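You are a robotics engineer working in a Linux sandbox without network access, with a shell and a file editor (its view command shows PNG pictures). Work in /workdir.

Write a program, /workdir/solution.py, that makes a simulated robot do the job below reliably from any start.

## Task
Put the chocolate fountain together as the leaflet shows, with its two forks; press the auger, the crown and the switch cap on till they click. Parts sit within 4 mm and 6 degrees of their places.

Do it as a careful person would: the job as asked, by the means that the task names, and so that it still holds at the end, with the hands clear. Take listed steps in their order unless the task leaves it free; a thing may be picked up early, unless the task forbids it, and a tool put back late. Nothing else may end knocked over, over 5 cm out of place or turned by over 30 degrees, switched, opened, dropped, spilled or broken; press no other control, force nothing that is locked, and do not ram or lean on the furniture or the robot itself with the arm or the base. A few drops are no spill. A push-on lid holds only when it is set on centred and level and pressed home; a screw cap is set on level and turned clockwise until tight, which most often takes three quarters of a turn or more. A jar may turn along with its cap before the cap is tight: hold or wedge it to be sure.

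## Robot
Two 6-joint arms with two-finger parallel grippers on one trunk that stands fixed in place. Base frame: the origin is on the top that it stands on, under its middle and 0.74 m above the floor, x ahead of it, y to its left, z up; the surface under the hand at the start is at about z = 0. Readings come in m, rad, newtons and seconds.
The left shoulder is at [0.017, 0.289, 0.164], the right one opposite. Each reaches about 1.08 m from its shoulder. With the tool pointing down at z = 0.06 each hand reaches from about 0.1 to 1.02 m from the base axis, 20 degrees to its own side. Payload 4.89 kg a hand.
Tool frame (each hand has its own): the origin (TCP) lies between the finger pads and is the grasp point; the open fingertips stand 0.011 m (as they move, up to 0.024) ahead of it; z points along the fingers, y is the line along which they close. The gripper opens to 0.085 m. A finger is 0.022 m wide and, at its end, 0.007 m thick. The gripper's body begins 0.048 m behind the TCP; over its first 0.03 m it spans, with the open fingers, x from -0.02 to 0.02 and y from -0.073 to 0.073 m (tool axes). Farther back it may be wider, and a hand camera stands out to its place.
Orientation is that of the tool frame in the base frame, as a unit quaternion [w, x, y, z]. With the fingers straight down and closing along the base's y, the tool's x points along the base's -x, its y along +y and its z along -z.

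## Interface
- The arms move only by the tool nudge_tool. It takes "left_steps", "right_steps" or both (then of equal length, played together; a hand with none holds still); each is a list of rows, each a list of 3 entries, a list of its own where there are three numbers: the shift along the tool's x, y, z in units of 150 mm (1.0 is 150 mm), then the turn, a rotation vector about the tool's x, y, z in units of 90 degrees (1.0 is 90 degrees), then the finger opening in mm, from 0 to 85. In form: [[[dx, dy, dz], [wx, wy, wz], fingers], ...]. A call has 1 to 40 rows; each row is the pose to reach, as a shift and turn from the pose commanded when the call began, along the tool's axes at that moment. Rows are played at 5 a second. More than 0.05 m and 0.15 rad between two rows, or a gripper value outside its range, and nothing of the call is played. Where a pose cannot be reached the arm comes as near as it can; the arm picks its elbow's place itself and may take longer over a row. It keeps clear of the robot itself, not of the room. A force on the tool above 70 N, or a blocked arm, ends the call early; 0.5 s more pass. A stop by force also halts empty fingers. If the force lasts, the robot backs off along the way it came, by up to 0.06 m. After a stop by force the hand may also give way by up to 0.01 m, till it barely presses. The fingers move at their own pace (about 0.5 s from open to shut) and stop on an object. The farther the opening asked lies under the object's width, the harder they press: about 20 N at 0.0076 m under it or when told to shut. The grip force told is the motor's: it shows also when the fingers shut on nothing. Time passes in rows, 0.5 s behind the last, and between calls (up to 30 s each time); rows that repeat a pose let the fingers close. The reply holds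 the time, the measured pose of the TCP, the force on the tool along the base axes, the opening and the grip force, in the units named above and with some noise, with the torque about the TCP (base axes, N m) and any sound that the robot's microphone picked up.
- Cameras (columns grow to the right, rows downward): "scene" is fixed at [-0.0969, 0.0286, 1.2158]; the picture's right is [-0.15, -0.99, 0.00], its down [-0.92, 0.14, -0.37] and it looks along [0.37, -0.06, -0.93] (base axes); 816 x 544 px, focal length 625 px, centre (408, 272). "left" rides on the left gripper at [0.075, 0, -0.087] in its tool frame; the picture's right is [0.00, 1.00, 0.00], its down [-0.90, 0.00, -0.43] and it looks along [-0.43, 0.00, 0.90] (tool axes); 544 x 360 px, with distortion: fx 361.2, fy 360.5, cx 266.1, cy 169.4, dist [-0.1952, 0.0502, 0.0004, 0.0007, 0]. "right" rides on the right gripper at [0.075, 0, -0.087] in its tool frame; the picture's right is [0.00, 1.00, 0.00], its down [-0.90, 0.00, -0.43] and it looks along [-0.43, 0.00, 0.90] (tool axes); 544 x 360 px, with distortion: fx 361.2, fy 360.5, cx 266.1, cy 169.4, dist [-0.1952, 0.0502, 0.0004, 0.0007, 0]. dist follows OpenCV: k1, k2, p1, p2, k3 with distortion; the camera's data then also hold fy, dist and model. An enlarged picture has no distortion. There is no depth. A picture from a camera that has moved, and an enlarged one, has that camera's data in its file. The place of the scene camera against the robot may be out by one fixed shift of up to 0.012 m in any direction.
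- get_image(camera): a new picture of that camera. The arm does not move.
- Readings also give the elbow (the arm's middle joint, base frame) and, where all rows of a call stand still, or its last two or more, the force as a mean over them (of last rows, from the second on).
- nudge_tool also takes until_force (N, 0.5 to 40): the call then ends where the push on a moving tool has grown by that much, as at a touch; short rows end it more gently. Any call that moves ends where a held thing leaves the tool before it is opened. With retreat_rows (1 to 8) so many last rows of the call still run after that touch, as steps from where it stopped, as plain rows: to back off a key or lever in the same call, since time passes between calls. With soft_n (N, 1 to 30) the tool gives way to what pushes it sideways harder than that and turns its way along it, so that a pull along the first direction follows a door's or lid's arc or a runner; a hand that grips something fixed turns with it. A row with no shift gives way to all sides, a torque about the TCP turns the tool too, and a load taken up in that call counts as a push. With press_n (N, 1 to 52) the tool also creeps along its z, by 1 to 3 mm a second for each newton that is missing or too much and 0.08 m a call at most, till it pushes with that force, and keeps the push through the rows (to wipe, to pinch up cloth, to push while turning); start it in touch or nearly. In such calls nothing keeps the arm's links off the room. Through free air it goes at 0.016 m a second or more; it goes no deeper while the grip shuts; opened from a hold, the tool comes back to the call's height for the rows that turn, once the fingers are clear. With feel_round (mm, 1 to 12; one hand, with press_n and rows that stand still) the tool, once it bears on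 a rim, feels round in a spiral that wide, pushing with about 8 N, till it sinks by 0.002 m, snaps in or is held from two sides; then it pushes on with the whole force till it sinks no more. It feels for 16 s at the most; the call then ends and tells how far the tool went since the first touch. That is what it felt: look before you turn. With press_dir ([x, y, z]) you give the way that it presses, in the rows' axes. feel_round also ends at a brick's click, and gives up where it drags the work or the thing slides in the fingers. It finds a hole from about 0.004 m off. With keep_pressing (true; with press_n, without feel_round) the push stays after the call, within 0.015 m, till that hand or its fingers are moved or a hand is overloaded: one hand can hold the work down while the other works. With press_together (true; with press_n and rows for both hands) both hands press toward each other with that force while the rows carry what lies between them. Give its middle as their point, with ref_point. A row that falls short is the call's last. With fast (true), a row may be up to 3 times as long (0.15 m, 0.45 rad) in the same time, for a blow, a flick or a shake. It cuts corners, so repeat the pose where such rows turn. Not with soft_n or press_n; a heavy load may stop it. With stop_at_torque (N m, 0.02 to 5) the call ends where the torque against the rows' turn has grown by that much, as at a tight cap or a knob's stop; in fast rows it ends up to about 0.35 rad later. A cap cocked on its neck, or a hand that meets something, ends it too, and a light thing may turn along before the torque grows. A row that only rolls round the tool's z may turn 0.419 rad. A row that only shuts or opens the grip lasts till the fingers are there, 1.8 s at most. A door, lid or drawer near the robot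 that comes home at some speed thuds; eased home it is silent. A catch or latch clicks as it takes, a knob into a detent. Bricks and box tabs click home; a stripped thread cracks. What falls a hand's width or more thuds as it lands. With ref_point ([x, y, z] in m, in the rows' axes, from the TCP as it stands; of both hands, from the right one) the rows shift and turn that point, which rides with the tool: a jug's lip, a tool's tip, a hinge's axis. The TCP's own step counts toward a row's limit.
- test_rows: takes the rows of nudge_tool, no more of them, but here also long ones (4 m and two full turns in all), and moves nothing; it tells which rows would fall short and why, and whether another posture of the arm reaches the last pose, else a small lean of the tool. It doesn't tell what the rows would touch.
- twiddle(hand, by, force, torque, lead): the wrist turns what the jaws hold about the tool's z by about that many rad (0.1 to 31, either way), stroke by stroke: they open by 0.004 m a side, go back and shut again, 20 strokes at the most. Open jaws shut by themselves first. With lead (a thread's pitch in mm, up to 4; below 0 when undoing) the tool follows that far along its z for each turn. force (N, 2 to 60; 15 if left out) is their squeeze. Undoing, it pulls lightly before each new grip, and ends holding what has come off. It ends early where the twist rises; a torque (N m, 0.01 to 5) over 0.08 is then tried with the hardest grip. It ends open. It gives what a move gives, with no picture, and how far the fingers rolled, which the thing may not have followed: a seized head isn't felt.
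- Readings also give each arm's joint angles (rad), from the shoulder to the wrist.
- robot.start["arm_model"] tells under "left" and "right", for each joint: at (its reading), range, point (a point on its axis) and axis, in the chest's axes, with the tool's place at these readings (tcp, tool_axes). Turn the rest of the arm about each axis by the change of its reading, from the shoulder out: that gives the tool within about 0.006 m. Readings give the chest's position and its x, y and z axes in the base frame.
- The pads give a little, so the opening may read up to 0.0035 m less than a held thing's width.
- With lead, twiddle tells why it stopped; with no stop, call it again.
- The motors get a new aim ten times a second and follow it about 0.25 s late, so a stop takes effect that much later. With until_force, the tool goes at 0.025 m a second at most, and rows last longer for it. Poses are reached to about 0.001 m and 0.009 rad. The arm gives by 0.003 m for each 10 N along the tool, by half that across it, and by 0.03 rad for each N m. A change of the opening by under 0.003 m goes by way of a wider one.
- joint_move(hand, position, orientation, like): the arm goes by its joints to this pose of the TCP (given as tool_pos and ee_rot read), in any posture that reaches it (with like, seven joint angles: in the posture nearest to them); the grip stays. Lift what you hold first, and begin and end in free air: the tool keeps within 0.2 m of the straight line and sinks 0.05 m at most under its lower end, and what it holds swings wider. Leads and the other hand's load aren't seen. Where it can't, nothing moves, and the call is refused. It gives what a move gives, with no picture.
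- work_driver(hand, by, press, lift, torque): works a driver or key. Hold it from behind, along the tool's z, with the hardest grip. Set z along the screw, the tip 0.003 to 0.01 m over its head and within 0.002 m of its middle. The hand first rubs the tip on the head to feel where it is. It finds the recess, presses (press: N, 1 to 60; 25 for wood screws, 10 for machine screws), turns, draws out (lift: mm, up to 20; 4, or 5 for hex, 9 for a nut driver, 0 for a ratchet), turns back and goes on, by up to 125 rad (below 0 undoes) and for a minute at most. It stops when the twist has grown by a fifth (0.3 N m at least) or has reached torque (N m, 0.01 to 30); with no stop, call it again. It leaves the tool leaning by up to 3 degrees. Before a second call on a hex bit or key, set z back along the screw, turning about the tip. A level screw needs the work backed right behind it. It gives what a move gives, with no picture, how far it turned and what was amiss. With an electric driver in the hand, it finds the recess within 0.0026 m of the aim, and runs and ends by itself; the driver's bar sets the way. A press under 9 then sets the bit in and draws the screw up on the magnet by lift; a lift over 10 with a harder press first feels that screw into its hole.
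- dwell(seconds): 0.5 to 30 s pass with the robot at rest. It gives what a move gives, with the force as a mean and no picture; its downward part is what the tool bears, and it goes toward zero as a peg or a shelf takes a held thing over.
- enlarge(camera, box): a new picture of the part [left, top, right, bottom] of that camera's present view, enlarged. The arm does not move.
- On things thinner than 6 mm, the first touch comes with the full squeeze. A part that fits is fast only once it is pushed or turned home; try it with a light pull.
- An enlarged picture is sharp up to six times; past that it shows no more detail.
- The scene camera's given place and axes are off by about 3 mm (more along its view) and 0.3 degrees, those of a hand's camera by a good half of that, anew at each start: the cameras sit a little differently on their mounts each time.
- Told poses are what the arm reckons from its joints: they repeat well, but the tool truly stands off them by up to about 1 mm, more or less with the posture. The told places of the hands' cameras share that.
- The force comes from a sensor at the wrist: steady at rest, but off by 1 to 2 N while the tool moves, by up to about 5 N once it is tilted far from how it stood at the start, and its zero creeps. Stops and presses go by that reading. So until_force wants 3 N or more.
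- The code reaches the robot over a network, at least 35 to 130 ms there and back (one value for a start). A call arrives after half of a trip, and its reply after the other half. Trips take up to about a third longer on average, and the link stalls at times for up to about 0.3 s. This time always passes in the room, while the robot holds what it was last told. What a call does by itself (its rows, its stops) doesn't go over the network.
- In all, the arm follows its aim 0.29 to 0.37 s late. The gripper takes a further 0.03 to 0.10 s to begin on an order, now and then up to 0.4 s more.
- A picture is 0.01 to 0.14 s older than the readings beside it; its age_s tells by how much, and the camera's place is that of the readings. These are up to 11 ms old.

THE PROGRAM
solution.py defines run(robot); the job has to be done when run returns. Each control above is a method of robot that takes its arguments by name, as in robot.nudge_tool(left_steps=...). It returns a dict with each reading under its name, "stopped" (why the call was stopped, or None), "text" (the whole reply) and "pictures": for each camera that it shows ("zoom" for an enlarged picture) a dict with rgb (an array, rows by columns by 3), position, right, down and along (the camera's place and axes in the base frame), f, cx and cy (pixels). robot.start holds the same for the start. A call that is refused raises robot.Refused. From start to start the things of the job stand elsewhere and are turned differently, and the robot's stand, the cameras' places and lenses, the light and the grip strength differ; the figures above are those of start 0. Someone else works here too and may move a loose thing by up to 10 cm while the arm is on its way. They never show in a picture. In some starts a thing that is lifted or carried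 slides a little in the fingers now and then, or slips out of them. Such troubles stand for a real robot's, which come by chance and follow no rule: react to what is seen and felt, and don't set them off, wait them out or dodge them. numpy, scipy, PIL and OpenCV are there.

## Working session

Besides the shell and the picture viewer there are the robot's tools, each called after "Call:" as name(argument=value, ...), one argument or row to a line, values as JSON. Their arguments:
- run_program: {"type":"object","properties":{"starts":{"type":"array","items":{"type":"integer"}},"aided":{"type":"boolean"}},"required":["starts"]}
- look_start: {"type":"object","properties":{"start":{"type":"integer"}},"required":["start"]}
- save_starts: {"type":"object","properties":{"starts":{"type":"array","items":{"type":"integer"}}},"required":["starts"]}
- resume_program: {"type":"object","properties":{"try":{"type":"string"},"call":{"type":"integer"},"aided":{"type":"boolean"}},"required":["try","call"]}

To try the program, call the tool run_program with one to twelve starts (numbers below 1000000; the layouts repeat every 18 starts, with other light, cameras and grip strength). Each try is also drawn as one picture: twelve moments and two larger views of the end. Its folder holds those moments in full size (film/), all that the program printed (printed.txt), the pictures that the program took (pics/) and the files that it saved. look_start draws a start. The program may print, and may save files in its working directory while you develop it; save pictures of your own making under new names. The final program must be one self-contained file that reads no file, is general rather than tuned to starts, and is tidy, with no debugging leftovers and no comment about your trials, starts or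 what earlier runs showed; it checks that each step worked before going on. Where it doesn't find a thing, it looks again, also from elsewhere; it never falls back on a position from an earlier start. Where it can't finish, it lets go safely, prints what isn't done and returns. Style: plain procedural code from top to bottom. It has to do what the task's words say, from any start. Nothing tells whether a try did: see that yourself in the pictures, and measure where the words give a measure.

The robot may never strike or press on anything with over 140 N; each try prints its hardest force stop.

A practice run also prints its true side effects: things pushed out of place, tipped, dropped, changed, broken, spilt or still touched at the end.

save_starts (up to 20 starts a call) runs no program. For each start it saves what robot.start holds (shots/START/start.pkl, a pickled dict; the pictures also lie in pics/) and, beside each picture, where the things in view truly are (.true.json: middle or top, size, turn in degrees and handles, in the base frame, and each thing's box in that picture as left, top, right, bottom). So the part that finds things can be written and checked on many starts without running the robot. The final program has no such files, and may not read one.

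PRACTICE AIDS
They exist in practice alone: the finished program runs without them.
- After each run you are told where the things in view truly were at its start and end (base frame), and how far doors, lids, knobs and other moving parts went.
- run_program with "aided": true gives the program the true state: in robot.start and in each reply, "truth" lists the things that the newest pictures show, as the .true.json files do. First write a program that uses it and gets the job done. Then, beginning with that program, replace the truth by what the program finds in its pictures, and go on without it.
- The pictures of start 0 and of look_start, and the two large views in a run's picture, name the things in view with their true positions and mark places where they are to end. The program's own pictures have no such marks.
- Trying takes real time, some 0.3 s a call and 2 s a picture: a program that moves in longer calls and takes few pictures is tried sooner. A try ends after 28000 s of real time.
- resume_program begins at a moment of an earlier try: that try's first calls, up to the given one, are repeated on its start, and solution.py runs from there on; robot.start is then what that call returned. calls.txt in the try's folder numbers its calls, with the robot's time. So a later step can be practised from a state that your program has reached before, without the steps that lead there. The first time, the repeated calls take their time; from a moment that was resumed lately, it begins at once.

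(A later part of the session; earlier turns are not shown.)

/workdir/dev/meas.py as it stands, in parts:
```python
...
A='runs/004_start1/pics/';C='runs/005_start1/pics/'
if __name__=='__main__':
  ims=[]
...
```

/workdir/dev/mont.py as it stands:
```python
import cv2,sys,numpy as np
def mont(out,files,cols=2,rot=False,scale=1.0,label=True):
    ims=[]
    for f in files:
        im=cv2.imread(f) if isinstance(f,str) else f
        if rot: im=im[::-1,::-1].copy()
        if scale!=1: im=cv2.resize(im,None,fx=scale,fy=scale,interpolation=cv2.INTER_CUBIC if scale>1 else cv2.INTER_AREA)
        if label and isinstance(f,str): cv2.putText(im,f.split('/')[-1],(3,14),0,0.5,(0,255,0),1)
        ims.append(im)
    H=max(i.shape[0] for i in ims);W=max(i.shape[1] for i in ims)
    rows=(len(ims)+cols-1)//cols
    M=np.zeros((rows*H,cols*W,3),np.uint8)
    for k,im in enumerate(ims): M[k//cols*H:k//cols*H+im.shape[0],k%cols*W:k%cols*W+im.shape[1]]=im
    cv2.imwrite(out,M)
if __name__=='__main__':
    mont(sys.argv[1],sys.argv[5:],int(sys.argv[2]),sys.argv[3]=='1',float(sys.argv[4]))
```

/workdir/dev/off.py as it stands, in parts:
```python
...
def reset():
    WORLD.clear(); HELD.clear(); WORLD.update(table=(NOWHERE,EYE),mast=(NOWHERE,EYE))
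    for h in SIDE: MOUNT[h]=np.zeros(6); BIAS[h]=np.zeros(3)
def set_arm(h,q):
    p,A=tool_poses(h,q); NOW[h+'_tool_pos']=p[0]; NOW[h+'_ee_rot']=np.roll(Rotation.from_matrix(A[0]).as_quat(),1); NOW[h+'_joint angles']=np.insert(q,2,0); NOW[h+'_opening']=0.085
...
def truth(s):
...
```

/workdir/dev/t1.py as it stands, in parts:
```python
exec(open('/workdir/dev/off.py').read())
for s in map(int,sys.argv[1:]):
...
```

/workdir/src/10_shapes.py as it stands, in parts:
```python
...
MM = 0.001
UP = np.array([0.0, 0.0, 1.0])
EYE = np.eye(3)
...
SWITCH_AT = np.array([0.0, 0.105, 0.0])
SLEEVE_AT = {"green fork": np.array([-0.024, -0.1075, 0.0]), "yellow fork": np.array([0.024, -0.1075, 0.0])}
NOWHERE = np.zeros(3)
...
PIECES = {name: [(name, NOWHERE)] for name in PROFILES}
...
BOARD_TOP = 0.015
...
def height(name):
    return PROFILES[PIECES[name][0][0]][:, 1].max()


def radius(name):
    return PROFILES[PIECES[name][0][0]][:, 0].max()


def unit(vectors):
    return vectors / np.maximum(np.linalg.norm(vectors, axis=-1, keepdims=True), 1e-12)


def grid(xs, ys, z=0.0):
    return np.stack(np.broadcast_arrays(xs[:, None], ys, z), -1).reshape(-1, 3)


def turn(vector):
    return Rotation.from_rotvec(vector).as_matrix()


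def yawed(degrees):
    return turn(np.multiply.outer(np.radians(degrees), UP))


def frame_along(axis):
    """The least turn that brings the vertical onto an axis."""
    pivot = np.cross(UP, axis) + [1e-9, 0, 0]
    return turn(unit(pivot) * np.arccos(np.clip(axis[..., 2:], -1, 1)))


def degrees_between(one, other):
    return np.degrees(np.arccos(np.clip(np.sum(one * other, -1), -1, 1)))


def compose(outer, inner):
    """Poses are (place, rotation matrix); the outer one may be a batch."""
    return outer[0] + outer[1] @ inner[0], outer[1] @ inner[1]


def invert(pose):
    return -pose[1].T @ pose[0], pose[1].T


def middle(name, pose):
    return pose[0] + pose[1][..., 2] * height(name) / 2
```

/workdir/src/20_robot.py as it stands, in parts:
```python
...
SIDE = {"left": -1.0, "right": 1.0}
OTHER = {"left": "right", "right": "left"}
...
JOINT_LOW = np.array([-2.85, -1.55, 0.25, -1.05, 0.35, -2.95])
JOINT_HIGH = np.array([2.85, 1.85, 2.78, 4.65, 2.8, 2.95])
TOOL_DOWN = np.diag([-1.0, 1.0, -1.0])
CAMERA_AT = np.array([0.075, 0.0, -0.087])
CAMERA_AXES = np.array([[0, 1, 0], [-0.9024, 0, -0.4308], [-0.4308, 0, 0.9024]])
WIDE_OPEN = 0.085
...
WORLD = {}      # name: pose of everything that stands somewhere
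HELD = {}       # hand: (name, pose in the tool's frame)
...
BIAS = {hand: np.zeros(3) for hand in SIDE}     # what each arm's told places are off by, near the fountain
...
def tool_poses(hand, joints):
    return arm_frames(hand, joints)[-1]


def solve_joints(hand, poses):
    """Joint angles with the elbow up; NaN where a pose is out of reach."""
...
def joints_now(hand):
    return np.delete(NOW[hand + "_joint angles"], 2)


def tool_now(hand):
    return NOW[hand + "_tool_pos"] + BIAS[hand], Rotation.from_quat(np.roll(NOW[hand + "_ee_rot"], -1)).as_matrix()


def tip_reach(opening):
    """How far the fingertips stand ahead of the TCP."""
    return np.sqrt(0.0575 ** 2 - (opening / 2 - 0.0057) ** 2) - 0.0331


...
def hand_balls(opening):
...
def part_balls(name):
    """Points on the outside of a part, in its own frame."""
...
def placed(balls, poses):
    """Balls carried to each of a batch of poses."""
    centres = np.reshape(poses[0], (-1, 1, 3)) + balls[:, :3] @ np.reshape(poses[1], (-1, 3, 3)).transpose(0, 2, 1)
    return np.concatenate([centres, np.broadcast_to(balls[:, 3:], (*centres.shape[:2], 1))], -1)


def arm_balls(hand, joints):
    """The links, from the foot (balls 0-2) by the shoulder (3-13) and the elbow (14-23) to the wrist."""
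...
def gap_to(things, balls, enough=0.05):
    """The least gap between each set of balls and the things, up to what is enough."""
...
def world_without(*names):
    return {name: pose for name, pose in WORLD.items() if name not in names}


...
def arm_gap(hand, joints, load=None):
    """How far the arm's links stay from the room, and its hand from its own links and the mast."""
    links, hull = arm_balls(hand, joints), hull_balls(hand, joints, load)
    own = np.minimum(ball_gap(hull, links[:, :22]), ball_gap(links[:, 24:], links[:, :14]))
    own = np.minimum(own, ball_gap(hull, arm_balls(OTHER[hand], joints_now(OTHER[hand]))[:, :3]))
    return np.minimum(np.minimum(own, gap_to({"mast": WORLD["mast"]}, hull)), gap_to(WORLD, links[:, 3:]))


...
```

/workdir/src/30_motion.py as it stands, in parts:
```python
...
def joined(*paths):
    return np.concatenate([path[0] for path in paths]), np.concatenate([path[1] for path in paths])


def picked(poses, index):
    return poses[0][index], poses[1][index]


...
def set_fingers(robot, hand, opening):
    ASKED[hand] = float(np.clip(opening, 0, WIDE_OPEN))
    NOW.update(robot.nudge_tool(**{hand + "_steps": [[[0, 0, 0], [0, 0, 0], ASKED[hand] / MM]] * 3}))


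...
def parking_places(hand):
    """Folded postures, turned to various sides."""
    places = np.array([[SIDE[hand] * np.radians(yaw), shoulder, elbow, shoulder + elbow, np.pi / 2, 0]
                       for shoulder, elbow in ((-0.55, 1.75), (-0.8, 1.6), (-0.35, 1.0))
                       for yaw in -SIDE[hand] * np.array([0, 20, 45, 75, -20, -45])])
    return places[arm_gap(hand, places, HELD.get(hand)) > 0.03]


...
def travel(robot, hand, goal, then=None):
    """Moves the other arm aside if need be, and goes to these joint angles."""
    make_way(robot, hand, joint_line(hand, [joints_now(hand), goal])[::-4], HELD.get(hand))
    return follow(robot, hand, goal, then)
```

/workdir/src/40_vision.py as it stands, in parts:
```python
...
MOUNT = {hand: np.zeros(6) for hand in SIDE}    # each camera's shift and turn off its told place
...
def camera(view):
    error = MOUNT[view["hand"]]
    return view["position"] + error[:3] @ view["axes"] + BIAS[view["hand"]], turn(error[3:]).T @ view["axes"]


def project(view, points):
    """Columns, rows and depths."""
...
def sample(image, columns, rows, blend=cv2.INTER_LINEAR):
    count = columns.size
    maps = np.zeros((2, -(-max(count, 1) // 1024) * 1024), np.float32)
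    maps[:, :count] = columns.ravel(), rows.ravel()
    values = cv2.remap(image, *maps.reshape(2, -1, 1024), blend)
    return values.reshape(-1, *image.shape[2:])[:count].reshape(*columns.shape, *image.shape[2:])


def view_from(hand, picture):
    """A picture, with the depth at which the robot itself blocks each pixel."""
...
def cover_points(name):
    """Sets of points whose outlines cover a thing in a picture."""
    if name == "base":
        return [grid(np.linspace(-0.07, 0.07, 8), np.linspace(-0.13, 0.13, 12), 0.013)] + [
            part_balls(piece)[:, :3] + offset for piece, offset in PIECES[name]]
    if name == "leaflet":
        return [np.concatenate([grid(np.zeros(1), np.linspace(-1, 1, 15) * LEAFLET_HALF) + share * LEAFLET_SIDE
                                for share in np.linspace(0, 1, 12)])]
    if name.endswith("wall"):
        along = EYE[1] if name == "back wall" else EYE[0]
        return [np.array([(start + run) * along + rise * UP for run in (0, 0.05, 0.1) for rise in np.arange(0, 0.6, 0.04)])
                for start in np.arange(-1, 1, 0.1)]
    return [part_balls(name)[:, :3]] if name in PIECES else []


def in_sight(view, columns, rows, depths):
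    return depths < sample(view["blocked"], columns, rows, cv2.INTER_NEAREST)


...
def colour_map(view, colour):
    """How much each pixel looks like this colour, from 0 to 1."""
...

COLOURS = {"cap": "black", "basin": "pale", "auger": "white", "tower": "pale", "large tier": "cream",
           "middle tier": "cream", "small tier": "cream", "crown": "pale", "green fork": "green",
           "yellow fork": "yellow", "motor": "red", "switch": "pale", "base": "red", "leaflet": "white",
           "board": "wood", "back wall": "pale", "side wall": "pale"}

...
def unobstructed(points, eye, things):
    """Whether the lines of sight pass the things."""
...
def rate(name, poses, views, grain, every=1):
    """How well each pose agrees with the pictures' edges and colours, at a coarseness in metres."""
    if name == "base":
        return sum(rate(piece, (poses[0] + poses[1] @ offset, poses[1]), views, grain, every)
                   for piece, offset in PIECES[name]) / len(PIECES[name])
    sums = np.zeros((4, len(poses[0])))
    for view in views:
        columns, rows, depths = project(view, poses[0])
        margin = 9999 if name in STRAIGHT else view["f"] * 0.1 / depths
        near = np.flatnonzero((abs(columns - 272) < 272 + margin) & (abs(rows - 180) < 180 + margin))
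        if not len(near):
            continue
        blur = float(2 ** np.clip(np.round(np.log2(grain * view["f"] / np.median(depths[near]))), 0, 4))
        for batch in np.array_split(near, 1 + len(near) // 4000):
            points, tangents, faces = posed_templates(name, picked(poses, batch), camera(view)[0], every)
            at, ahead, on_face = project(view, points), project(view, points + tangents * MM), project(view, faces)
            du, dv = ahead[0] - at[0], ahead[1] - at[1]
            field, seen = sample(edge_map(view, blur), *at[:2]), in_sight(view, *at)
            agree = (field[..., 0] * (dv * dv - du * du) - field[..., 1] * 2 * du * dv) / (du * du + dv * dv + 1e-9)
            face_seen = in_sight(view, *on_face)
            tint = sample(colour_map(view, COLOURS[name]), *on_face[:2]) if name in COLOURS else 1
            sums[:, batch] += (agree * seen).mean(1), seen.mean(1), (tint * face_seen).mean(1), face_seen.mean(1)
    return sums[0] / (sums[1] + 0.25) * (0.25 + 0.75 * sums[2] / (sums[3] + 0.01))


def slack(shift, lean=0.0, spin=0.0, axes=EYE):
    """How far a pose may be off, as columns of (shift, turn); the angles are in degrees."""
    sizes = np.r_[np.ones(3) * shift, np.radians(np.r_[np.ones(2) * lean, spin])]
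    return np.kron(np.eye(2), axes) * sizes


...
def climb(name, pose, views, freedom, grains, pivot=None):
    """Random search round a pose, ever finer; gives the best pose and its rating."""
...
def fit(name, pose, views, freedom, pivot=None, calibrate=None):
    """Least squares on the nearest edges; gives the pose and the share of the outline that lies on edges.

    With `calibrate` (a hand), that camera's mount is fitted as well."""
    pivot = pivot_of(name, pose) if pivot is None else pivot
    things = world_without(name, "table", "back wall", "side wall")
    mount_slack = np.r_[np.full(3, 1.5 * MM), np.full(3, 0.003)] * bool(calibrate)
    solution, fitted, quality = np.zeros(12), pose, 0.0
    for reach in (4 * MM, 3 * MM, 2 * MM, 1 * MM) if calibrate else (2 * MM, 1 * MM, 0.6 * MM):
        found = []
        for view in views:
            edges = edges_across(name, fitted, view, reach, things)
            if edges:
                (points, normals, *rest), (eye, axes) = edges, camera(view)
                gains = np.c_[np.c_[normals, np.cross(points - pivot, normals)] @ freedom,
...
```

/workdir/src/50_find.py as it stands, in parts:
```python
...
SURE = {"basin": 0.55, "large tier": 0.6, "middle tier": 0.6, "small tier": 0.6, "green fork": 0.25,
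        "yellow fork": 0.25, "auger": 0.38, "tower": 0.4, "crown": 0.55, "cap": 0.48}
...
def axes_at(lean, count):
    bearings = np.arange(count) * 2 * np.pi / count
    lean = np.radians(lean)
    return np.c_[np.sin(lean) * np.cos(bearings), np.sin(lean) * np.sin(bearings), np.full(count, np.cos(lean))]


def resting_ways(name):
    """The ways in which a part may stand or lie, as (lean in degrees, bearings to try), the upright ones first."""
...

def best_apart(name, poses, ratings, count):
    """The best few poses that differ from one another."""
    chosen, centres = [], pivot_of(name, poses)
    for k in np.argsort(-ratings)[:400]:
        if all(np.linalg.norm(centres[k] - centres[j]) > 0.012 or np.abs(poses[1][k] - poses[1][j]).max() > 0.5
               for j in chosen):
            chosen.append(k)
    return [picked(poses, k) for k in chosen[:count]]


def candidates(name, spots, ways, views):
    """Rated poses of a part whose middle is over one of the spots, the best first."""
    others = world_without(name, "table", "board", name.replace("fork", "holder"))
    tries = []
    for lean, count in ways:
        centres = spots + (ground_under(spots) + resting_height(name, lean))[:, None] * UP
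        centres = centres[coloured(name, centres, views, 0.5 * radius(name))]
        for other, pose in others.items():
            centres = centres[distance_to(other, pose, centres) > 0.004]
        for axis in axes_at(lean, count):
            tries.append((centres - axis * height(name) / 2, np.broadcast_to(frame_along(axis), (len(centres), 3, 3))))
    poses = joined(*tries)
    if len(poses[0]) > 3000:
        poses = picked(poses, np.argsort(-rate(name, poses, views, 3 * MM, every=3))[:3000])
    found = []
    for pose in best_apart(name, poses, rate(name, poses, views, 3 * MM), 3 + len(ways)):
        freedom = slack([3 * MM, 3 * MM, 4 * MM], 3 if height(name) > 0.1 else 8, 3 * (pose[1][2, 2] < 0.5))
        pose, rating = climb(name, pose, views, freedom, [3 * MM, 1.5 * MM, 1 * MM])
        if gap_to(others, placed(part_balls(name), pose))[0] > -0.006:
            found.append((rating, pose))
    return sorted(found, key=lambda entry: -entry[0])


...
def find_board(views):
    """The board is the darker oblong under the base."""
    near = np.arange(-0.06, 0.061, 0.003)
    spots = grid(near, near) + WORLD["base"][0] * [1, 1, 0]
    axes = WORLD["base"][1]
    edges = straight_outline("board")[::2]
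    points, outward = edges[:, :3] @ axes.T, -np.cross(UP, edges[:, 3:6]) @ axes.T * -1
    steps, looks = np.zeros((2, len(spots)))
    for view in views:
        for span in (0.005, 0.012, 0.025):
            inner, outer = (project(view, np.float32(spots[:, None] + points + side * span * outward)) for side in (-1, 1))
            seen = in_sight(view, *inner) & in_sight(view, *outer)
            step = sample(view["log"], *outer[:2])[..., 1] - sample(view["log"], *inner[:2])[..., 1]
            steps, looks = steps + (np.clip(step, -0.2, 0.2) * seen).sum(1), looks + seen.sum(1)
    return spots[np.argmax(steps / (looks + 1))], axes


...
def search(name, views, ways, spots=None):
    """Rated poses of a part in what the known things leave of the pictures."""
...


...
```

```bash
cd /workdir && python3 - <<'E'
s=open('src/40_vision.py').read()
s=s.replace('''        near = np.flatnonzero((abs(columns - 272) < 272 + margin) & (abs(rows - 180) < 180 + margin))
''','''        high, wide = np.array(view["blocked"].shape) / 2
        near = np.flatnonzero((abs(columns - wide) < wide + margin) & (abs(rows - high) < high + margin))
''')
s=s.replace('''    things = world_without(name, "table", "back wall", "side wall")
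''','''    things = {**WORLD, **{held: compose(tool_now(hand), grip) for hand, (held, grip) in HELD.items()}}
    things = {other: things[other] for other in things
              if other not in (name, "table", "back wall", "side wall") and name not in dict(PIECES.get(other, ()))}
''')
open('src/40_vision.py','w').write(s)

s=open('src/50_find.py').read()
s=s.replace('''def best_apart(''','''def wood_round(name, points, views):
    """How much of a ring round each point shows bare wood."""
    ring = np.float32(points[:, None] + axes_at(90, 12) * (max(radius(name), height(name) / 2) + 0.018))
    votes, looks = np.full((2, len(points)), 0.5)
    for view in views:
        columns, rows, depths = project(view, ring)
        seen = in_sight(view, columns, rows, depths)
        votes, looks = votes + (seen * sample(colour_map(view, "wood"), columns, rows)).sum(1), looks + seen.sum(1)
    return votes / looks


def best_apart(''')
s=s.replace('''        for other, pose in others.items():
''','''        centres = centres[wood_round(name, centres * [1, 1, 0], views) > 0.6]
        for other, pose in others.items():
''')
s=s.replace('''    poses = joined(*tries)
''','''    poses = joined(*tries)
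    if not len(poses[0]):
        return []
''')
s=s.replace('''points, outward = edges[:, :3] @ axes.T, -np.cross(UP, edges[:, 3:6]) @ axes.T * -1''','''points, outward = edges[:, :3] @ axes.T, np.cross(UP, edges[:, 3:6]) @ axes.T''')
open('src/50_find.py','w').write(s)
E
cat > src/60_look.py <<'E'
# ---------------------------------------------------------------------------
# Looking
# ---------------------------------------------------------------------------

LENS = {}       # hand: its camera's focal lengths, centre and distortion
CALIBRATED = []

# Where the left camera stands, what it looks at and its heading; the right one mirrors that.
SURVEY = [((0.36, 0.08, 0.54), (0.50, 0.08, 0), 0), ((0.36, 0.34, 0.54), (0.50, 0.42, 0), 0),
          ((0.30, 0.28, 0.54), (0.22, 0.36, 0), -20), ((0.24, 0.08, 0.54), (0.14, 0.12, 0), -30)]


def aimed(eyes, target, headings):
    """Tool poses that point the hand's camera at a target."""
    along = unit(target - eyes)
    right = unit(np.cross(yawed(headings)[..., 0], along))
    axes = np.stack([right, np.cross(along, right), along], -1) @ CAMERA_AXES
    return eyes - axes @ CAMERA_AT, axes


def whole_view(robot, hand):
    return view_from(hand, robot.get_image(camera=hand)["pictures"][hand])


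def extent(name, pose):
    """Points that span a thing."""
    return pose[0] + np.concatenate([part_balls(piece)[:, :3] + offset for piece, offset in PIECES[name]]) @ pose[1].T


def close_up(robot, hand, points, margin):
    """An enlarged picture of some points and a margin round them."""
    place, axes = tool_now(hand)
    columns, rows, depths = project(dict(LENS[hand], hand=hand, position=place - BIAS[hand] + axes @ CAMERA_AT,
                                         axes=CAMERA_AXES @ axes.T), points)
    pixels, size = np.c_[columns, rows], np.array([544, 360])
    low, high = np.clip(pixels.min(0), 0, size), np.clip(pixels.max(0), 0, size)
    half = np.clip((high - low) / 2 + margin * LENS[hand]["f"] / np.median(depths), [45, 30], size / 2)
    centre = np.clip((low + high) / 2, half, size - half)
    frame = np.r_[centre - half, centre + half].round().astype(int).tolist()
    return view_from(hand, robot.enlarge(camera=hand, box=frame)["pictures"]["zoom"])


def effort(hand, joints):
    """How far the arm has to turn to get to these joint angles."""
    return np.abs(joints - joints_now(hand)) @ [1.0, 1.0, 1.0, 0.6, 0.6, 0.35]


def viewpoints(hand, target, size, distance, things):
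    """Joint angles that give the camera a clear view of a point, and the directions from there to the camera."""
    directions = np.concatenate([axes_at(lean, count) for lean, count in ((0, 1), (12, 6), (24, 12), (36, 12))])
    ring = target + axes_at(80, 6) * size
    directions = directions[[unobstructed(ring, target + distance * way, things).mean() > 0.8 for way in directions]]
    headings = np.tile(np.arange(0, 360, 30), len(directions))
    directions = np.repeat(directions, 12, 0)
    joints = solve_joints(hand, aimed(target + distance * directions, target, headings))
    solved = np.isfinite(joints).all(1)
    joints, directions = joints[solved], directions[solved]
    if not len(joints):
        return joints, directions
    links = np.concatenate([arm_balls(hand, joints),
                            np.repeat(arm_balls(OTHER[hand], joints_now(OTHER[hand]))[:, :6], len(joints), 0)], 1)
    along = np.clip(np.sum((links[..., :3] - target) * directions[:, None], -1), 0, distance - 0.08)
    aside = np.linalg.norm(links[..., :3] - target - along[..., None] * directions[:, None], axis=-1) - links[..., 3]
    good = ((aside - size * (1 - along / distance)).min(1) > 0) & (arm_gap(hand, joints) > 0.03)
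    good &= gap_to(WORLD, placed(hand_balls(WIDE_OPEN), tool_poses(hand, joints))) > 0.03
    return joints[good], directions[good]


def stations(robot, hand, name, count, distance, rolling=0.0):
    """Takes the camera to several places round a thing, pausing at each."""
    target = middle(name, WORLD[name])
    things = world_without(name, "table", "board", name.replace("fork", "holder"))
    options = [viewpoints(hand, target, radius(name), reach, things) for reach in (distance, distance + 0.07)]
    joints, directions = (np.concatenate(column) for column in zip(*options))
    if not len(joints):
        return
    merits = -0.5 * (np.arange(len(joints)) >= len(options[0][0])) - abs(degrees_between(directions, UP) - 24) / 40
    sideways = tool_poses(hand, joints)[1][..., 1]
    for _ in range(count + 4):
        best = np.argmax(merits - 0.5 * effort(hand, joints))
        if count == 0 or merits[best] < -50:
            return
        if travel(robot, hand, joints[best]):
            merits += np.minimum(degrees_between(directions, directions[best]), 40) / 12
            merits += rolling * np.minimum(degrees_between(sideways, sideways[best]), 100) / 100
            count -= 1
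            yield
        merits[np.abs(joints - joints[best]).max(1) < 0.3] = -99


def park(robot, hand):
    """Folds an arm out of the way, unless it is already."""
    places = parking_places(hand)
    if effort(hand, places).min() > 0.1:
        any(travel(robot, hand, place) for place in places[:4])


def survey(robot, shift=NOWHERE):
    """Pictures of the whole table, from both hands."""
    views = []
    for hand in SIDE:
        if hand not in HELD:
            mirror = np.array([1, -SIDE[hand], 1])
            set_fingers(robot, hand, WIDE_OPEN)
            for eye, target, heading in SURVEY:
                joints = solve_joints(hand, aimed((eye + shift) * mirror, target * mirror, heading * mirror[1]))[0]
                if np.isfinite(joints).all():
                    travel(robot, hand, joints)
                views.append(whole_view(robot, hand))
            park(robot, hand)
    return views


def calibrate(robot, hand):
    """Fits the camera's mount to views of the base, and makes this arm agree with the other on where it is."""
    views = [close_up(robot, hand, extent("base", WORLD["base"]), 0.01)
             for _ in stations(robot, hand, "base", 5, 0.26, rolling=2.5)]
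    base, quality = fit("base", WORLD["base"], views, slack([4 * MM, 4 * MM, 1 * MM], spin=1), calibrate=hand)
    if quality < 0.3:
        MOUNT[hand] = np.zeros(6)
        return
    if not CALIBRATED:
        WORLD["base"] = base[0] * [1, 1, 0] + BOARD_TOP * UP, base[1]
    BIAS[hand] = WORLD["base"][0] - base[0]
    CALIBRATED.append(hand)


def refine(name, pose, views, shift):
    """The best fit near a pose, with its rating and the share of its outline that lies on edges."""
    lean = 2.5 if height(name) > 0.1 else 7
    for freedom in (slack(shift, lean, 0, pose[1]), slack(1.5 * MM, lean / 2, 0, pose[1])):
        pose, rating = climb(name, pose, views, freedom, [2 * MM, 1 * MM, 0.5 * MM])
    pose, quality = fit(name, pose, views, slack(1.5 * MM, lean / 2, 0, pose[1]))
    return (pose[0], frame_along(pose[1][:, 2])), rate(name, picked(pose, None), views, 0.7 * MM)[0], quality


def near_spots(centre, reach, step):
    offsets = np.arange(-reach, reach + step / 2, step)
    return grid(offsets, offsets) + centre * [1, 1, 0]


def examine(robot, hand, name):
    """Looks closely where a part is thought to be; gives the pictures if it is there."""
    views = [close_up(robot, hand, extent(name, WORLD[name]), 0.018)
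             for _ in stations(robot, hand, name, 2, 0.2 + max(radius(name), height(name) / 2) / 2)]
    if not views:
        return None
    found = search(name, views, sum(resting_ways(name), []), near_spots(middle(name, WORLD[name]), 0.015, 0.003))
    fits = [refine(name, pose, views, 2.5 * MM) for pose in [WORLD[name]] + [pose for _, pose in found[:3]]]
    pose, rating, quality = max(fits, key=lambda entry: entry[1] + entry[2])
    if rating < 0.2 or quality < 0.35:
        return None
    WORLD[name] = pose
    return views


def look_round(robot, hand, name):
    """Looks for a part in the wider neighbourhood of where it was."""
    centre = middle(name, WORLD[name])
    views = [whole_view(robot, hand) for _ in stations(robot, hand, name, 3, 0.36)]
    found = search(name, views, sum(resting_ways(name), []), near_spots(centre, 0.17, 0.005))
    if found:
        WORLD[name] = found[0][1]
    return bool(found)
E
cat > src/70_grasp.py <<'E'
# ---------------------------------------------------------------------------
# Choosing grasps
# ---------------------------------------------------------------------------

# The bands that the pads may hold, as (radius, from height, to height) in mm.
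BANDS = {"cap": [(13, 0, 14.7)], "basin": [(25, 4, 28.5)], "auger": [(4, 104, 125)],
         "tower": [(14.5, 100, 130), (17, 71, 100), (19.5, 42, 71)], "large tier": [(24.1, 18.3, 32)],
         "middle tier": [(21.7, 18.3, 32)], "small tier": [(19.2, 18.3, 32)], "crown": [(25, 22, 23)],
         "green fork": [(6, 84, 118)], "yellow fork": [(6, 84, 118)]}
BEST_TILT = {"large tier": 40, "middle tier": 30, "small tier": 30}
SPARE = 0.012       # how much wider than a part the fingers open
SPINS = yawed(np.arange(0, 360, 15))
GROUND = ("table", "board", "base")


@lru_cache(None)
def grasps(name):
    """Ways to hold a part, as (merit, width, the tool's pose in the part's frame)."""
    found = []
    for band, (r, low, high) in enumerate(np.array(BANDS[name]) * MM):
        tip, touch = tip_reach(2 * r), np.linspace(low, high, 15)[:, None] * UP
        aims = np.array([(x * MM, 0, tip - depth * MM) for x in range(-8, 9, 2) for depth in range(2, 24, 2)])
        for tilt in range(-130, 131, 10):
            axes = TOOL_DOWN @ turn([0, np.radians(tilt), 0])
            places = (low + high) / 2 * UP - aims @ axes.T
            x, _, z = ((touch - places[:, None]) @ axes).transpose(2, 0, 1)
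            inside = np.minimum(0.011 - abs(x), np.minimum(tip - z, z - tip + 0.035))
            merits = (np.minimum((inside > MM).mean(1) * (high - low), 0.022) / 0.012
                      + np.minimum(inside.max(1), 0.007) / 0.005 - abs(aims[:, 0]) / 0.04 - aims[:, 2] / -0.1)
            poses = places, np.broadcast_to(axes, (len(places), 3, 3))
            gaps = gap_to({name: (NOWHERE, EYE)}, placed(hand_balls(round(2 * r + 0.005, 3)), poses))
            merits += gaps / 0.002 - 1.2 - abs(tilt - BEST_TILT.get(name, 0)) / 50 - 0.3 * band
            merits[(gaps < 1.4 * MM) | (inside.max(1) < 4 * MM)] = -np.inf
            lowest = (places + axes[:, 2] * tip)[:, 2]
            for _ in range(3):
                best = np.argmax(merits)
                if np.isfinite(merits[best]):
                    found.append((merits[best], 2 * r, (places[best], axes)))
                merits[lowest < lowest[best] + 1.5 * MM] = -np.inf
    return sorted(found, key=lambda grasp: -grasp[0])


def round_about(pose, tool):
    """The tool's poses for a grasp at every bearing round a part."""
    level = unit(np.cross(UP, pose[1][:, 2]) + 1e-9 * EYE[1])
    return compose((pose[0], np.stack([np.cross(level, pose[1][:, 2]), level, pose[1][:, 2]], -1) @ SPINS), tool)


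def lifted(pose, rise):
    return pose[0] + rise * UP, pose[1]


def ease(hands, poses, width, things, rise):
    """For each hand, how well it can come straight down to each pose and leave again; -inf if it can't."""
    joints = {hand: np.array([solve_joints(hand, lifted(poses, up)) for up in (0, rise)]) for hand in hands}
    usable = np.any([np.isfinite(angles).all((0, 2)) for angles in joints.values()], axis=0)
    gaps = np.full(len(usable), 0.015)
    for up, opening in [(0, width)] + [(up, width + SPARE) for up in np.linspace(0, rise, 2 + int(rise / 0.025))]:
        balls = placed(hand_balls(round(opening, 3)), lifted(picked(poses, usable), up))
        gaps[usable] = np.minimum(gaps[usable], np.minimum(
            gap_to({name: things[name] for name in things if name not in GROUND}, balls, 0.015),
            2 * gap_to({name: things[name] for name in things if name in GROUND}, balls, 0.008)))
        usable &= gaps > 0.003
    merits = {}
    for hand, angles in joints.items():
        good = usable & np.isfinite(angles).all((0, 2))
        merits[hand] = np.full(len(good), -np.inf)
        if good.any():
            room = np.minimum(*(arm_gap(hand, level[good]) for level in angles))
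            margin = np.minimum(angles - JOINT_LOW, JOINT_HIGH - angles)[:, good].min((0, 2))
            merits[hand][good] = np.where(room > 0.018, np.log(gaps[good] / 0.015) + 1.5 * np.log(np.maximum(room, MM) / 0.05)
                                          + np.minimum(margin, 0.5) - 0.5 - 0.15 * abs(angles[0, good, 5]), -np.inf)
    return merits


def plans(name, hands, goals, rise):
    """Ways to take a part from where it is to one of the goals, the best first.

    Each is (merit, hand, width, the tool's pose at the part, the goal)."""
    things, found = world_without(name), []
    for merit, width, tool in grasps(name):
        if len(found) > 8 and merit < sorted(plan[0] for plan in found)[-3]:
            break
        takes = round_about(WORLD[name], tool)
        take_merits = ease(hands, takes, width, things, 0.06)
        able = [hand for hand in hands if np.isfinite(take_merits[hand]).any()]
        if not able:
            continue
        puts = joined(*(round_about(goal, tool) for goal in goals))
        put_merits = ease(able, puts, width, things, rise)
        for hand in able:
            put = np.argmax(put_merits[hand])
            for take in np.argsort(-take_merits[hand])[:3]:
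                total = merit + take_merits[hand][take] + put_merits[hand][put]
                if np.isfinite(total):
                    found.append((total, hand, width, picked(takes, take), goals[put // len(SPINS)]))
    return sorted(found, key=lambda plan: -plan[0])
E
cat > dev/t2.py <<'E'
exec(open('/workdir/dev/off.py').read())
def true_world(s):
    reset(); T=truth(s); b=np.array(T['base']['centre'])*[1,1,0] if 'base' in T else None
    WORLD.update({'base':(b+BOARD_TOP*UP,EYE),'board':(b+[0.02,0,0],EYE),'back wall':(b+[0.414,0,0],EYE),'side wall':(b+[0,0.604,0],EYE)})
    if 'leaflet' in T: WORLD['leaflet']=(np.array(T['leaflet']['centre'])*[1,1,0]-[0.096,0,0],yawed(T['leaflet']['yaw']+90))
    for n in SURE:
        if n in T:
            t=T[n]; ax=UP
            if t['tilt']>60: a=np.radians(t['yaw']-90); l=np.radians(t['tilt']); ax=np.array([np.sin(l)*np.cos(a),np.sin(l)*np.sin(a),np.cos(l)])
            WORLD[n]=(np.array(t['centre'])-ax*height(n)/2+(0.004*UP if 5<t['tilt']<60 else 0),frame_along(ax))
            if 'fork' in n: WORLD[n.replace('fork','holder')]=(WORLD[n][0],EYE)
    for h in SIDE: set_arm(h,np.array([0,-.55,1.75,1.2,1.57,0]))
    return T
SEATS={'cap':(SWITCH_AT,14,24),'basin':(NOWHERE,58,81),'auger':(NOWHERE,70,92),'tower':(NOWHERE,62,195),'large tier':(NOWHERE,91,195),'middle tier':(NOWHERE,120,195),'small tier':(NOWHERE,149,195),'crown':(NOWHERE,184,195),'green fork':(SLEEVE_AT['green fork'],13,63),'yellow fork':(SLEEVE_AT['yellow fork'],13,63)}
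if __name__=='__main__':
  for s in map(int,sys.argv[1:]):
    T=true_world(s); print('start',s,end=': '); t=time.time()
    for n,(at,z,top) in SEATS.items():
        seat=(WORLD['base'][0]+at+z*MM*UP,EYE)
        if n in WORLD:
            P=plans(n,list(SIDE),[seat],(top-z+12)*MM)
            if P:
                m,h,w,tool,_=P[0]; A=WORLD[n][1].T@tool[1]
                print('%s %s %.1f t%.0f'%(n[:3]+n[-1],h[0],m,np.degrees(np.arctan2(A[2,0],-A[2,2]))),end=' | ')
            else: print(n,'NONE',end=' | ')
        WORLD[n]=seat
    print('%.0fs'%(time.time()-t))
E
export OMP_NUM_THREADS=1 OPENBLAS_NUM_THREADS=1; python3 - <<'E'
exec(open('/workdir/dev/off.py').read())
for n in BANDS:
    t=time.time(); G=grasps(n); print(n,len(G),'%.1fs'%(time.time()-t),[(round(m,2),int(round(np.degrees(np.arctan2(p[1][2,0],-p[1][2,2])))),(invert(p)[0]*1000).round(0).tolist()[::2]) for m,w,p in G[:4]])
E
(python3 dev/t2.py 0 1 2 3 4 5 6 7 8 > tmp/o1.txt 2>&1 &) ; python3 dev/t2.py 9 10 11 12 13 14 15 16 17; sleep 3; cat tmp/o1.txt
```

```text
cap 81 0.1s [(np.float64(2.84), 0, [-4.0, 21.0]), (np.float64(2.75), 0, [0.0, 23.0]), (np.float64(2.64), -10, [5.0, 21.0]), (np.float64(2.64), 10, [-5.0, 21.0])]
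basin 35 0.0s [(np.float64(3.33), 0, [0.0, 27.0]), (np.float64(3.21), 0, [0.0, 29.0]), (np.float64(3.01), -10, [3.0, 29.0]), (np.float64(3.01), 10, [-3.0, 29.0])]
auger 80 0.0s [(np.float64(3.3), 0, [-2.0, 129.0]), (np.float64(3.09), 0, [-2.0, 131.0]), (np.float64(3.05), -10, [16.0, 127.0]), (np.float64(3.05), 10, [-16.0, 127.0])]
tower 225 0.1s [(np.float64(3.44), 0, [0.0, 131.0]), (np.float64(3.29), 0, [0.0, 133.0]), (np.float64(3.24), -10, [20.0, 129.0]), (np.float64(3.24), 10, [-20.0, 129.0])]
large tier 28 0.0s [(np.float64(2.26), 40, [-24.0, 37.0]), (np.float64(2.13), 40, [-24.0, 39.0]), (np.float64(2.03), 30, [-17.0, 41.0]), (np.float64(1.98), 50, [-27.0, 34.0])]
middle tier 33 0.0s [(np.float64(2.11), 30, [-17.0, 42.0]), (np.float64(2.01), 20, [-9.0, 44.0]), (np.float64(1.94), 10, [-4.0, 43.0]), (np.float64(1.94), 40, [-24.0, 37.0])]
small tier 37 0.0s [(np.float64(2.19), 30, [-19.0, 41.0]), (np.float64(2.07), 30, [-19.0, 43.0]), (np.float64(2.02), 20, [-9.0, 44.0]), (np.float64(1.95), 10, [-4.0, 44.0])]
crown 77 0.0s [(np.float64(1.88), 0, [-4.0, 36.0]), (np.float64(1.72), 0, [-4.0, 38.0]), (np.float64(1.66), -10, [4.0, 35.0]), (np.float64(1.66), 10, [-4.0, 35.0])]
green fork 81 0.1s [(np.float64(3.54), 0, [-2.0, 119.0]), (np.float64(3.43), 0, [-2.0, 121.0]), (np.float64(3.27), -10, [18.0, 118.0]), (np.float64(3.27), 10, [-18.0, 118.0])]
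yellow fork 81 0.1s [(np.float64(3.54), 0, [-2.0, 119.0]), (np.float64(3.43), 0, [-2.0, 121.0]), (np.float64(3.27), -10, [18.0, 118.0]), (np.float64(3.27), 10, [-18.0, 118.0])]
start 9: capp r -0.5 t0 | basn r 2.7 t-10 | augr r 3.3 t0 | towr l 2.0 t0 | larr r 1.0 t40 | midr l 0.8 t30 | smar r 1.0 t30 | cron r -0.4 t-50 | grek l 3.5 t0 | yelk r 3.5 t0 | 9s
start 10: capp r -0.5 t0 | augr r 3.3 t0 | tower NONE | larr r 1.0 t40 | midr l 0.9 t30 | smar r 1.0 t30 | cron r 1.6 t0 | grek l 3.5 t0 | yelk r 3.5 t0 | 5s
start 11: capp r -0.4 t0 | basn r 2.7 t0 | augr r 3.3 t0 | towr l 2.2 t0 | larr l 1.0 t40 | midr l 0.9 t30 | smar r 1.0 t30 | cron l 1.7 t0 | grek l 3.5 t0 | yelk r 3.5 t0 | 7s
start 12: cap NONE | basn r 3.2 t0 | augr r 3.3 t0 | towr r 2.1 t0 | larr l 1.0 t40 | midr r 0.9 t30 | smar r 1.0 t30 | cron l 1.7 t0 | grek l 3.5 t0 | yelk r 3.5 t0 | 7s
start 13: cap NONE | basn r 3.2 t0 | augr r 3.3 t0 | towr r 2.1 t0 | larr r 0.9 t40 | midr r 0.9 t30 | smar r 1.0 t30 | cron l 1.4 t10 | grek l 3.5 t0 | yelk r 3.5 t0 | 7s
start 14: capp r -0.4 t0 | basn r 3.2 t0 | augr r 3.3 t0 | towr r 2.1 t0 | larr l 1.0 t40 | midr r 0.9 t30 | smar r 1.0 t30 | cron l -0.6 t50 | grek l 3.5 t0 | yelk l 3.5 t0 | 8sTraceback (most recent call last):
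  File "/workdir/dev/t2.py", line 17, in <module>
    T=true_world(s); print('start',s,end=': '); t=time.time()
  File "/workdir/dev/t2.py", line 4, in true_world
    WORLD.update({'base':(b+BOARD_TOP*UP,EYE),'board':(b+[0.02,0,0],EYE),'back wall':(b+[0.414,0,0],EYE),'side wall':(b+[0,0.604,0],EYE)})
                          ~^~~~~~~~~~~~~
TypeError: unsupported operand type(s) for +: 'NoneType' and 'float'
```

```bash
cd /workdir && python3 - <<'E'
s=open('src/70_grasp.py').read()
a=s.index('            merits = (np.minimum((inside > MM)'); b=s.index('            for _ in range(3):')
s=s[:a]+'''            balls = placed(hand_balls(round(2 * r + 0.005, 3)), (places, np.broadcast_to(axes, (len(places), 3, 3))))
            gaps, lowest = gap_to({name: (NOWHERE, EYE)}, balls), (balls[..., 2] - balls[..., 3]).min(1)
            merits = (np.minimum((inside > MM).mean(1) * (high - low), 0.022) / 0.012
                      + np.minimum(inside.max(1), 0.007) / 0.005 + aims[:, 2] / 0.1 - abs(aims[:, 0]) / 0.04
                      + np.minimum(gaps / 0.002 - 1.2, 0) - 2 * (lowest < 2.5 * MM)
                      - abs(tilt - BEST_TILT.get(name, 0)) / 50 - 0.3 * band)
            merits[(gaps < 1.4 * MM) | (inside.max(1) < 4 * MM)] = -np.inf
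'''+s[b:]
open('src/70_grasp.py','w').write(s)
s=open('dev/t2.py').read()
s=s.replace("if 'base' in T else None","if 'base' in T else np.array(T['board']['centre'])*[1,1,0]-[0.02,0,0]")
open('dev/t2.py','w').write(s)
E
export OMP_NUM_THREADS=1 OPENBLAS_NUM_THREADS=1; python3 dev/t2.py 0 1 2 3 4 5 6 7 8 > tmp/o1.txt 2>&1 & python3 dev/t2.py 9 10 12 13 16 17; wait; cat tmp/o1.txt
```

```text
start 9: capp r 1.6 t0 | basn r 2.7 t-10 | augr r 3.2 t0 | towr l 2.0 t0 | larr r 1.0 t40 | midr l 0.8 t30 | smar r 1.0 t30 | cron r -1.2 t-50 | grek l 3.4 t0 | yelk r 3.4 t0 | 8s
start 10: capp r 1.6 t0 | augr r 3.2 t0 | tower NONE | larr r 1.0 t40 | midr l 0.9 t30 | smar r 1.0 t30 | cron r 1.4 t0 | grek l 3.4 t0 | yelk r 3.4 t0 | 5s
start 12: cap NONE | basn r 3.1 t0 | augr r 3.2 t0 | towr r 2.1 t0 | larr l 0.9 t40 | midr r 0.9 t30 | smar r 1.0 t30 | cron l 1.4 t0 | grek l 3.4 t0 | yelk r 3.4 t0 | 7s
start 13: cap NONE | basn r 3.1 t0 | augr r 3.2 t0 | towr r 2.1 t0 | larr r 0.9 t40 | midr r 0.9 t30 | smar r 1.0 t30 | cron r 1.3 t0 | grek l 3.4 t0 | yelk r 3.4 t0 | 7s
start 16: capp r 1.4 t0 | basn r 2.7 t0 | augr r 3.2 t0 | towr l 2.1 t0 | larr r 1.0 t40 | midr l 0.9 t30 | smar r 1.0 t30 | cron l 1.4 t0 | grek l 3.4 t0 | yelk r 3.4 t0 | 7s
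start 17: basn r 2.9 t0 | augr r 3.2 t0 | towr l 2.1 t0 | larr l 0.9 t40 | midr l 0.9 t30 | smar r 1.0 t30 | cron l 1.0 t0 | grek l 3.4 t0 | yelk r 3.4 t0 | 7s
start 0: capp r 1.3 t0 | basn r 2.6 t0 | augr r 3.2 t0 | towr l 2.1 t0 | larr r 1.0 t40 | midr r 0.9 t30 | smar r 0.8 t30 | cron r -0.8 t0 | grek l 3.4 t0 | yelk l 3.4 t0 | 9s
start 1: capp r 1.6 t0 | basn r 2.9 t0 | augr r 3.2 t0 | towr r 2.1 t0 | larr r 1.0 t40 | midr l 0.9 t30 | smar r 0.9 t30 | cron r 1.4 t0 | grek l 3.4 t0 | yelk r 3.4 t0 | 7s
start 2: capp r 1.7 t0 | basn r 3.0 t0 | augr r 3.2 t0 | towr l 2.1 t0 | larr r 1.0 t40 | midr l 0.9 t30 | smar r 1.0 t30 | cron l 1.3 t0 | grek l 3.4 t0 | yelk r 3.4 t0 | 7s
start 3: capp r 1.7 t0 | basn r 3.0 t0 | augr r 3.2 t0 | towr l 2.1 t0 | larr r 1.0 t40 | midr l 0.9 t30 | smar r 1.0 t30 | cron r 1.4 t0 | grek l 3.4 t0 | yelk r 3.4 t0 | 6s
start 4: capp r 1.7 t0 | basn r 2.7 t0 | augr l 3.2 t0 | towr l -3.3 t90 | larr l 1.0 t40 | midr l 0.9 t30 | smar r 0.8 t30 | cron l 1.4 t0 | grek r 3.4 t0 | yelk l 3.4 t0 | 5s
start 5: capp r 1.7 t0 | basn r 2.8 t0 | augr r 3.2 t0 | towr l 1.0 t-30 | larr r -0.8 t60 | midr l 0.8 t30 | smar l 0.8 t30 | cron r 1.4 t0 | grek l 3.4 t0 | yelk l 3.4 t0 | 6s
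start 6: capp l 1.7 t0 | basn r 3.1 t0 | augr r 3.2 t0 | tower NONE | larr l 0.9 t40 | midr l 0.6 t30 | smar l 1.0 t30 | cron r 1.0 t0 | grek l 3.4 t0 | yelk r 3.4 t0 | 5s
start 7: capp r 1.6 t0 | basn r 2.6 t10 | augr r 3.2 t0 | towr r 2.0 t0 | midr l 0.9 t30 | smar l 1.0 t30 | cron r 1.0 t10 | grek l 3.4 t0 | yelk r 3.4 t0 | 7s
start 8: basn r 3.0 t0 | augr l 3.2 t0 | towr r 2.1 t0 | larr l 0.9 t40 | midr l 0.8 t20 | smar l 1.0 t30 | cron r 1.4 t0 | grek l 3.4 t0 | yelk r 3.4 t0 | 6s
```

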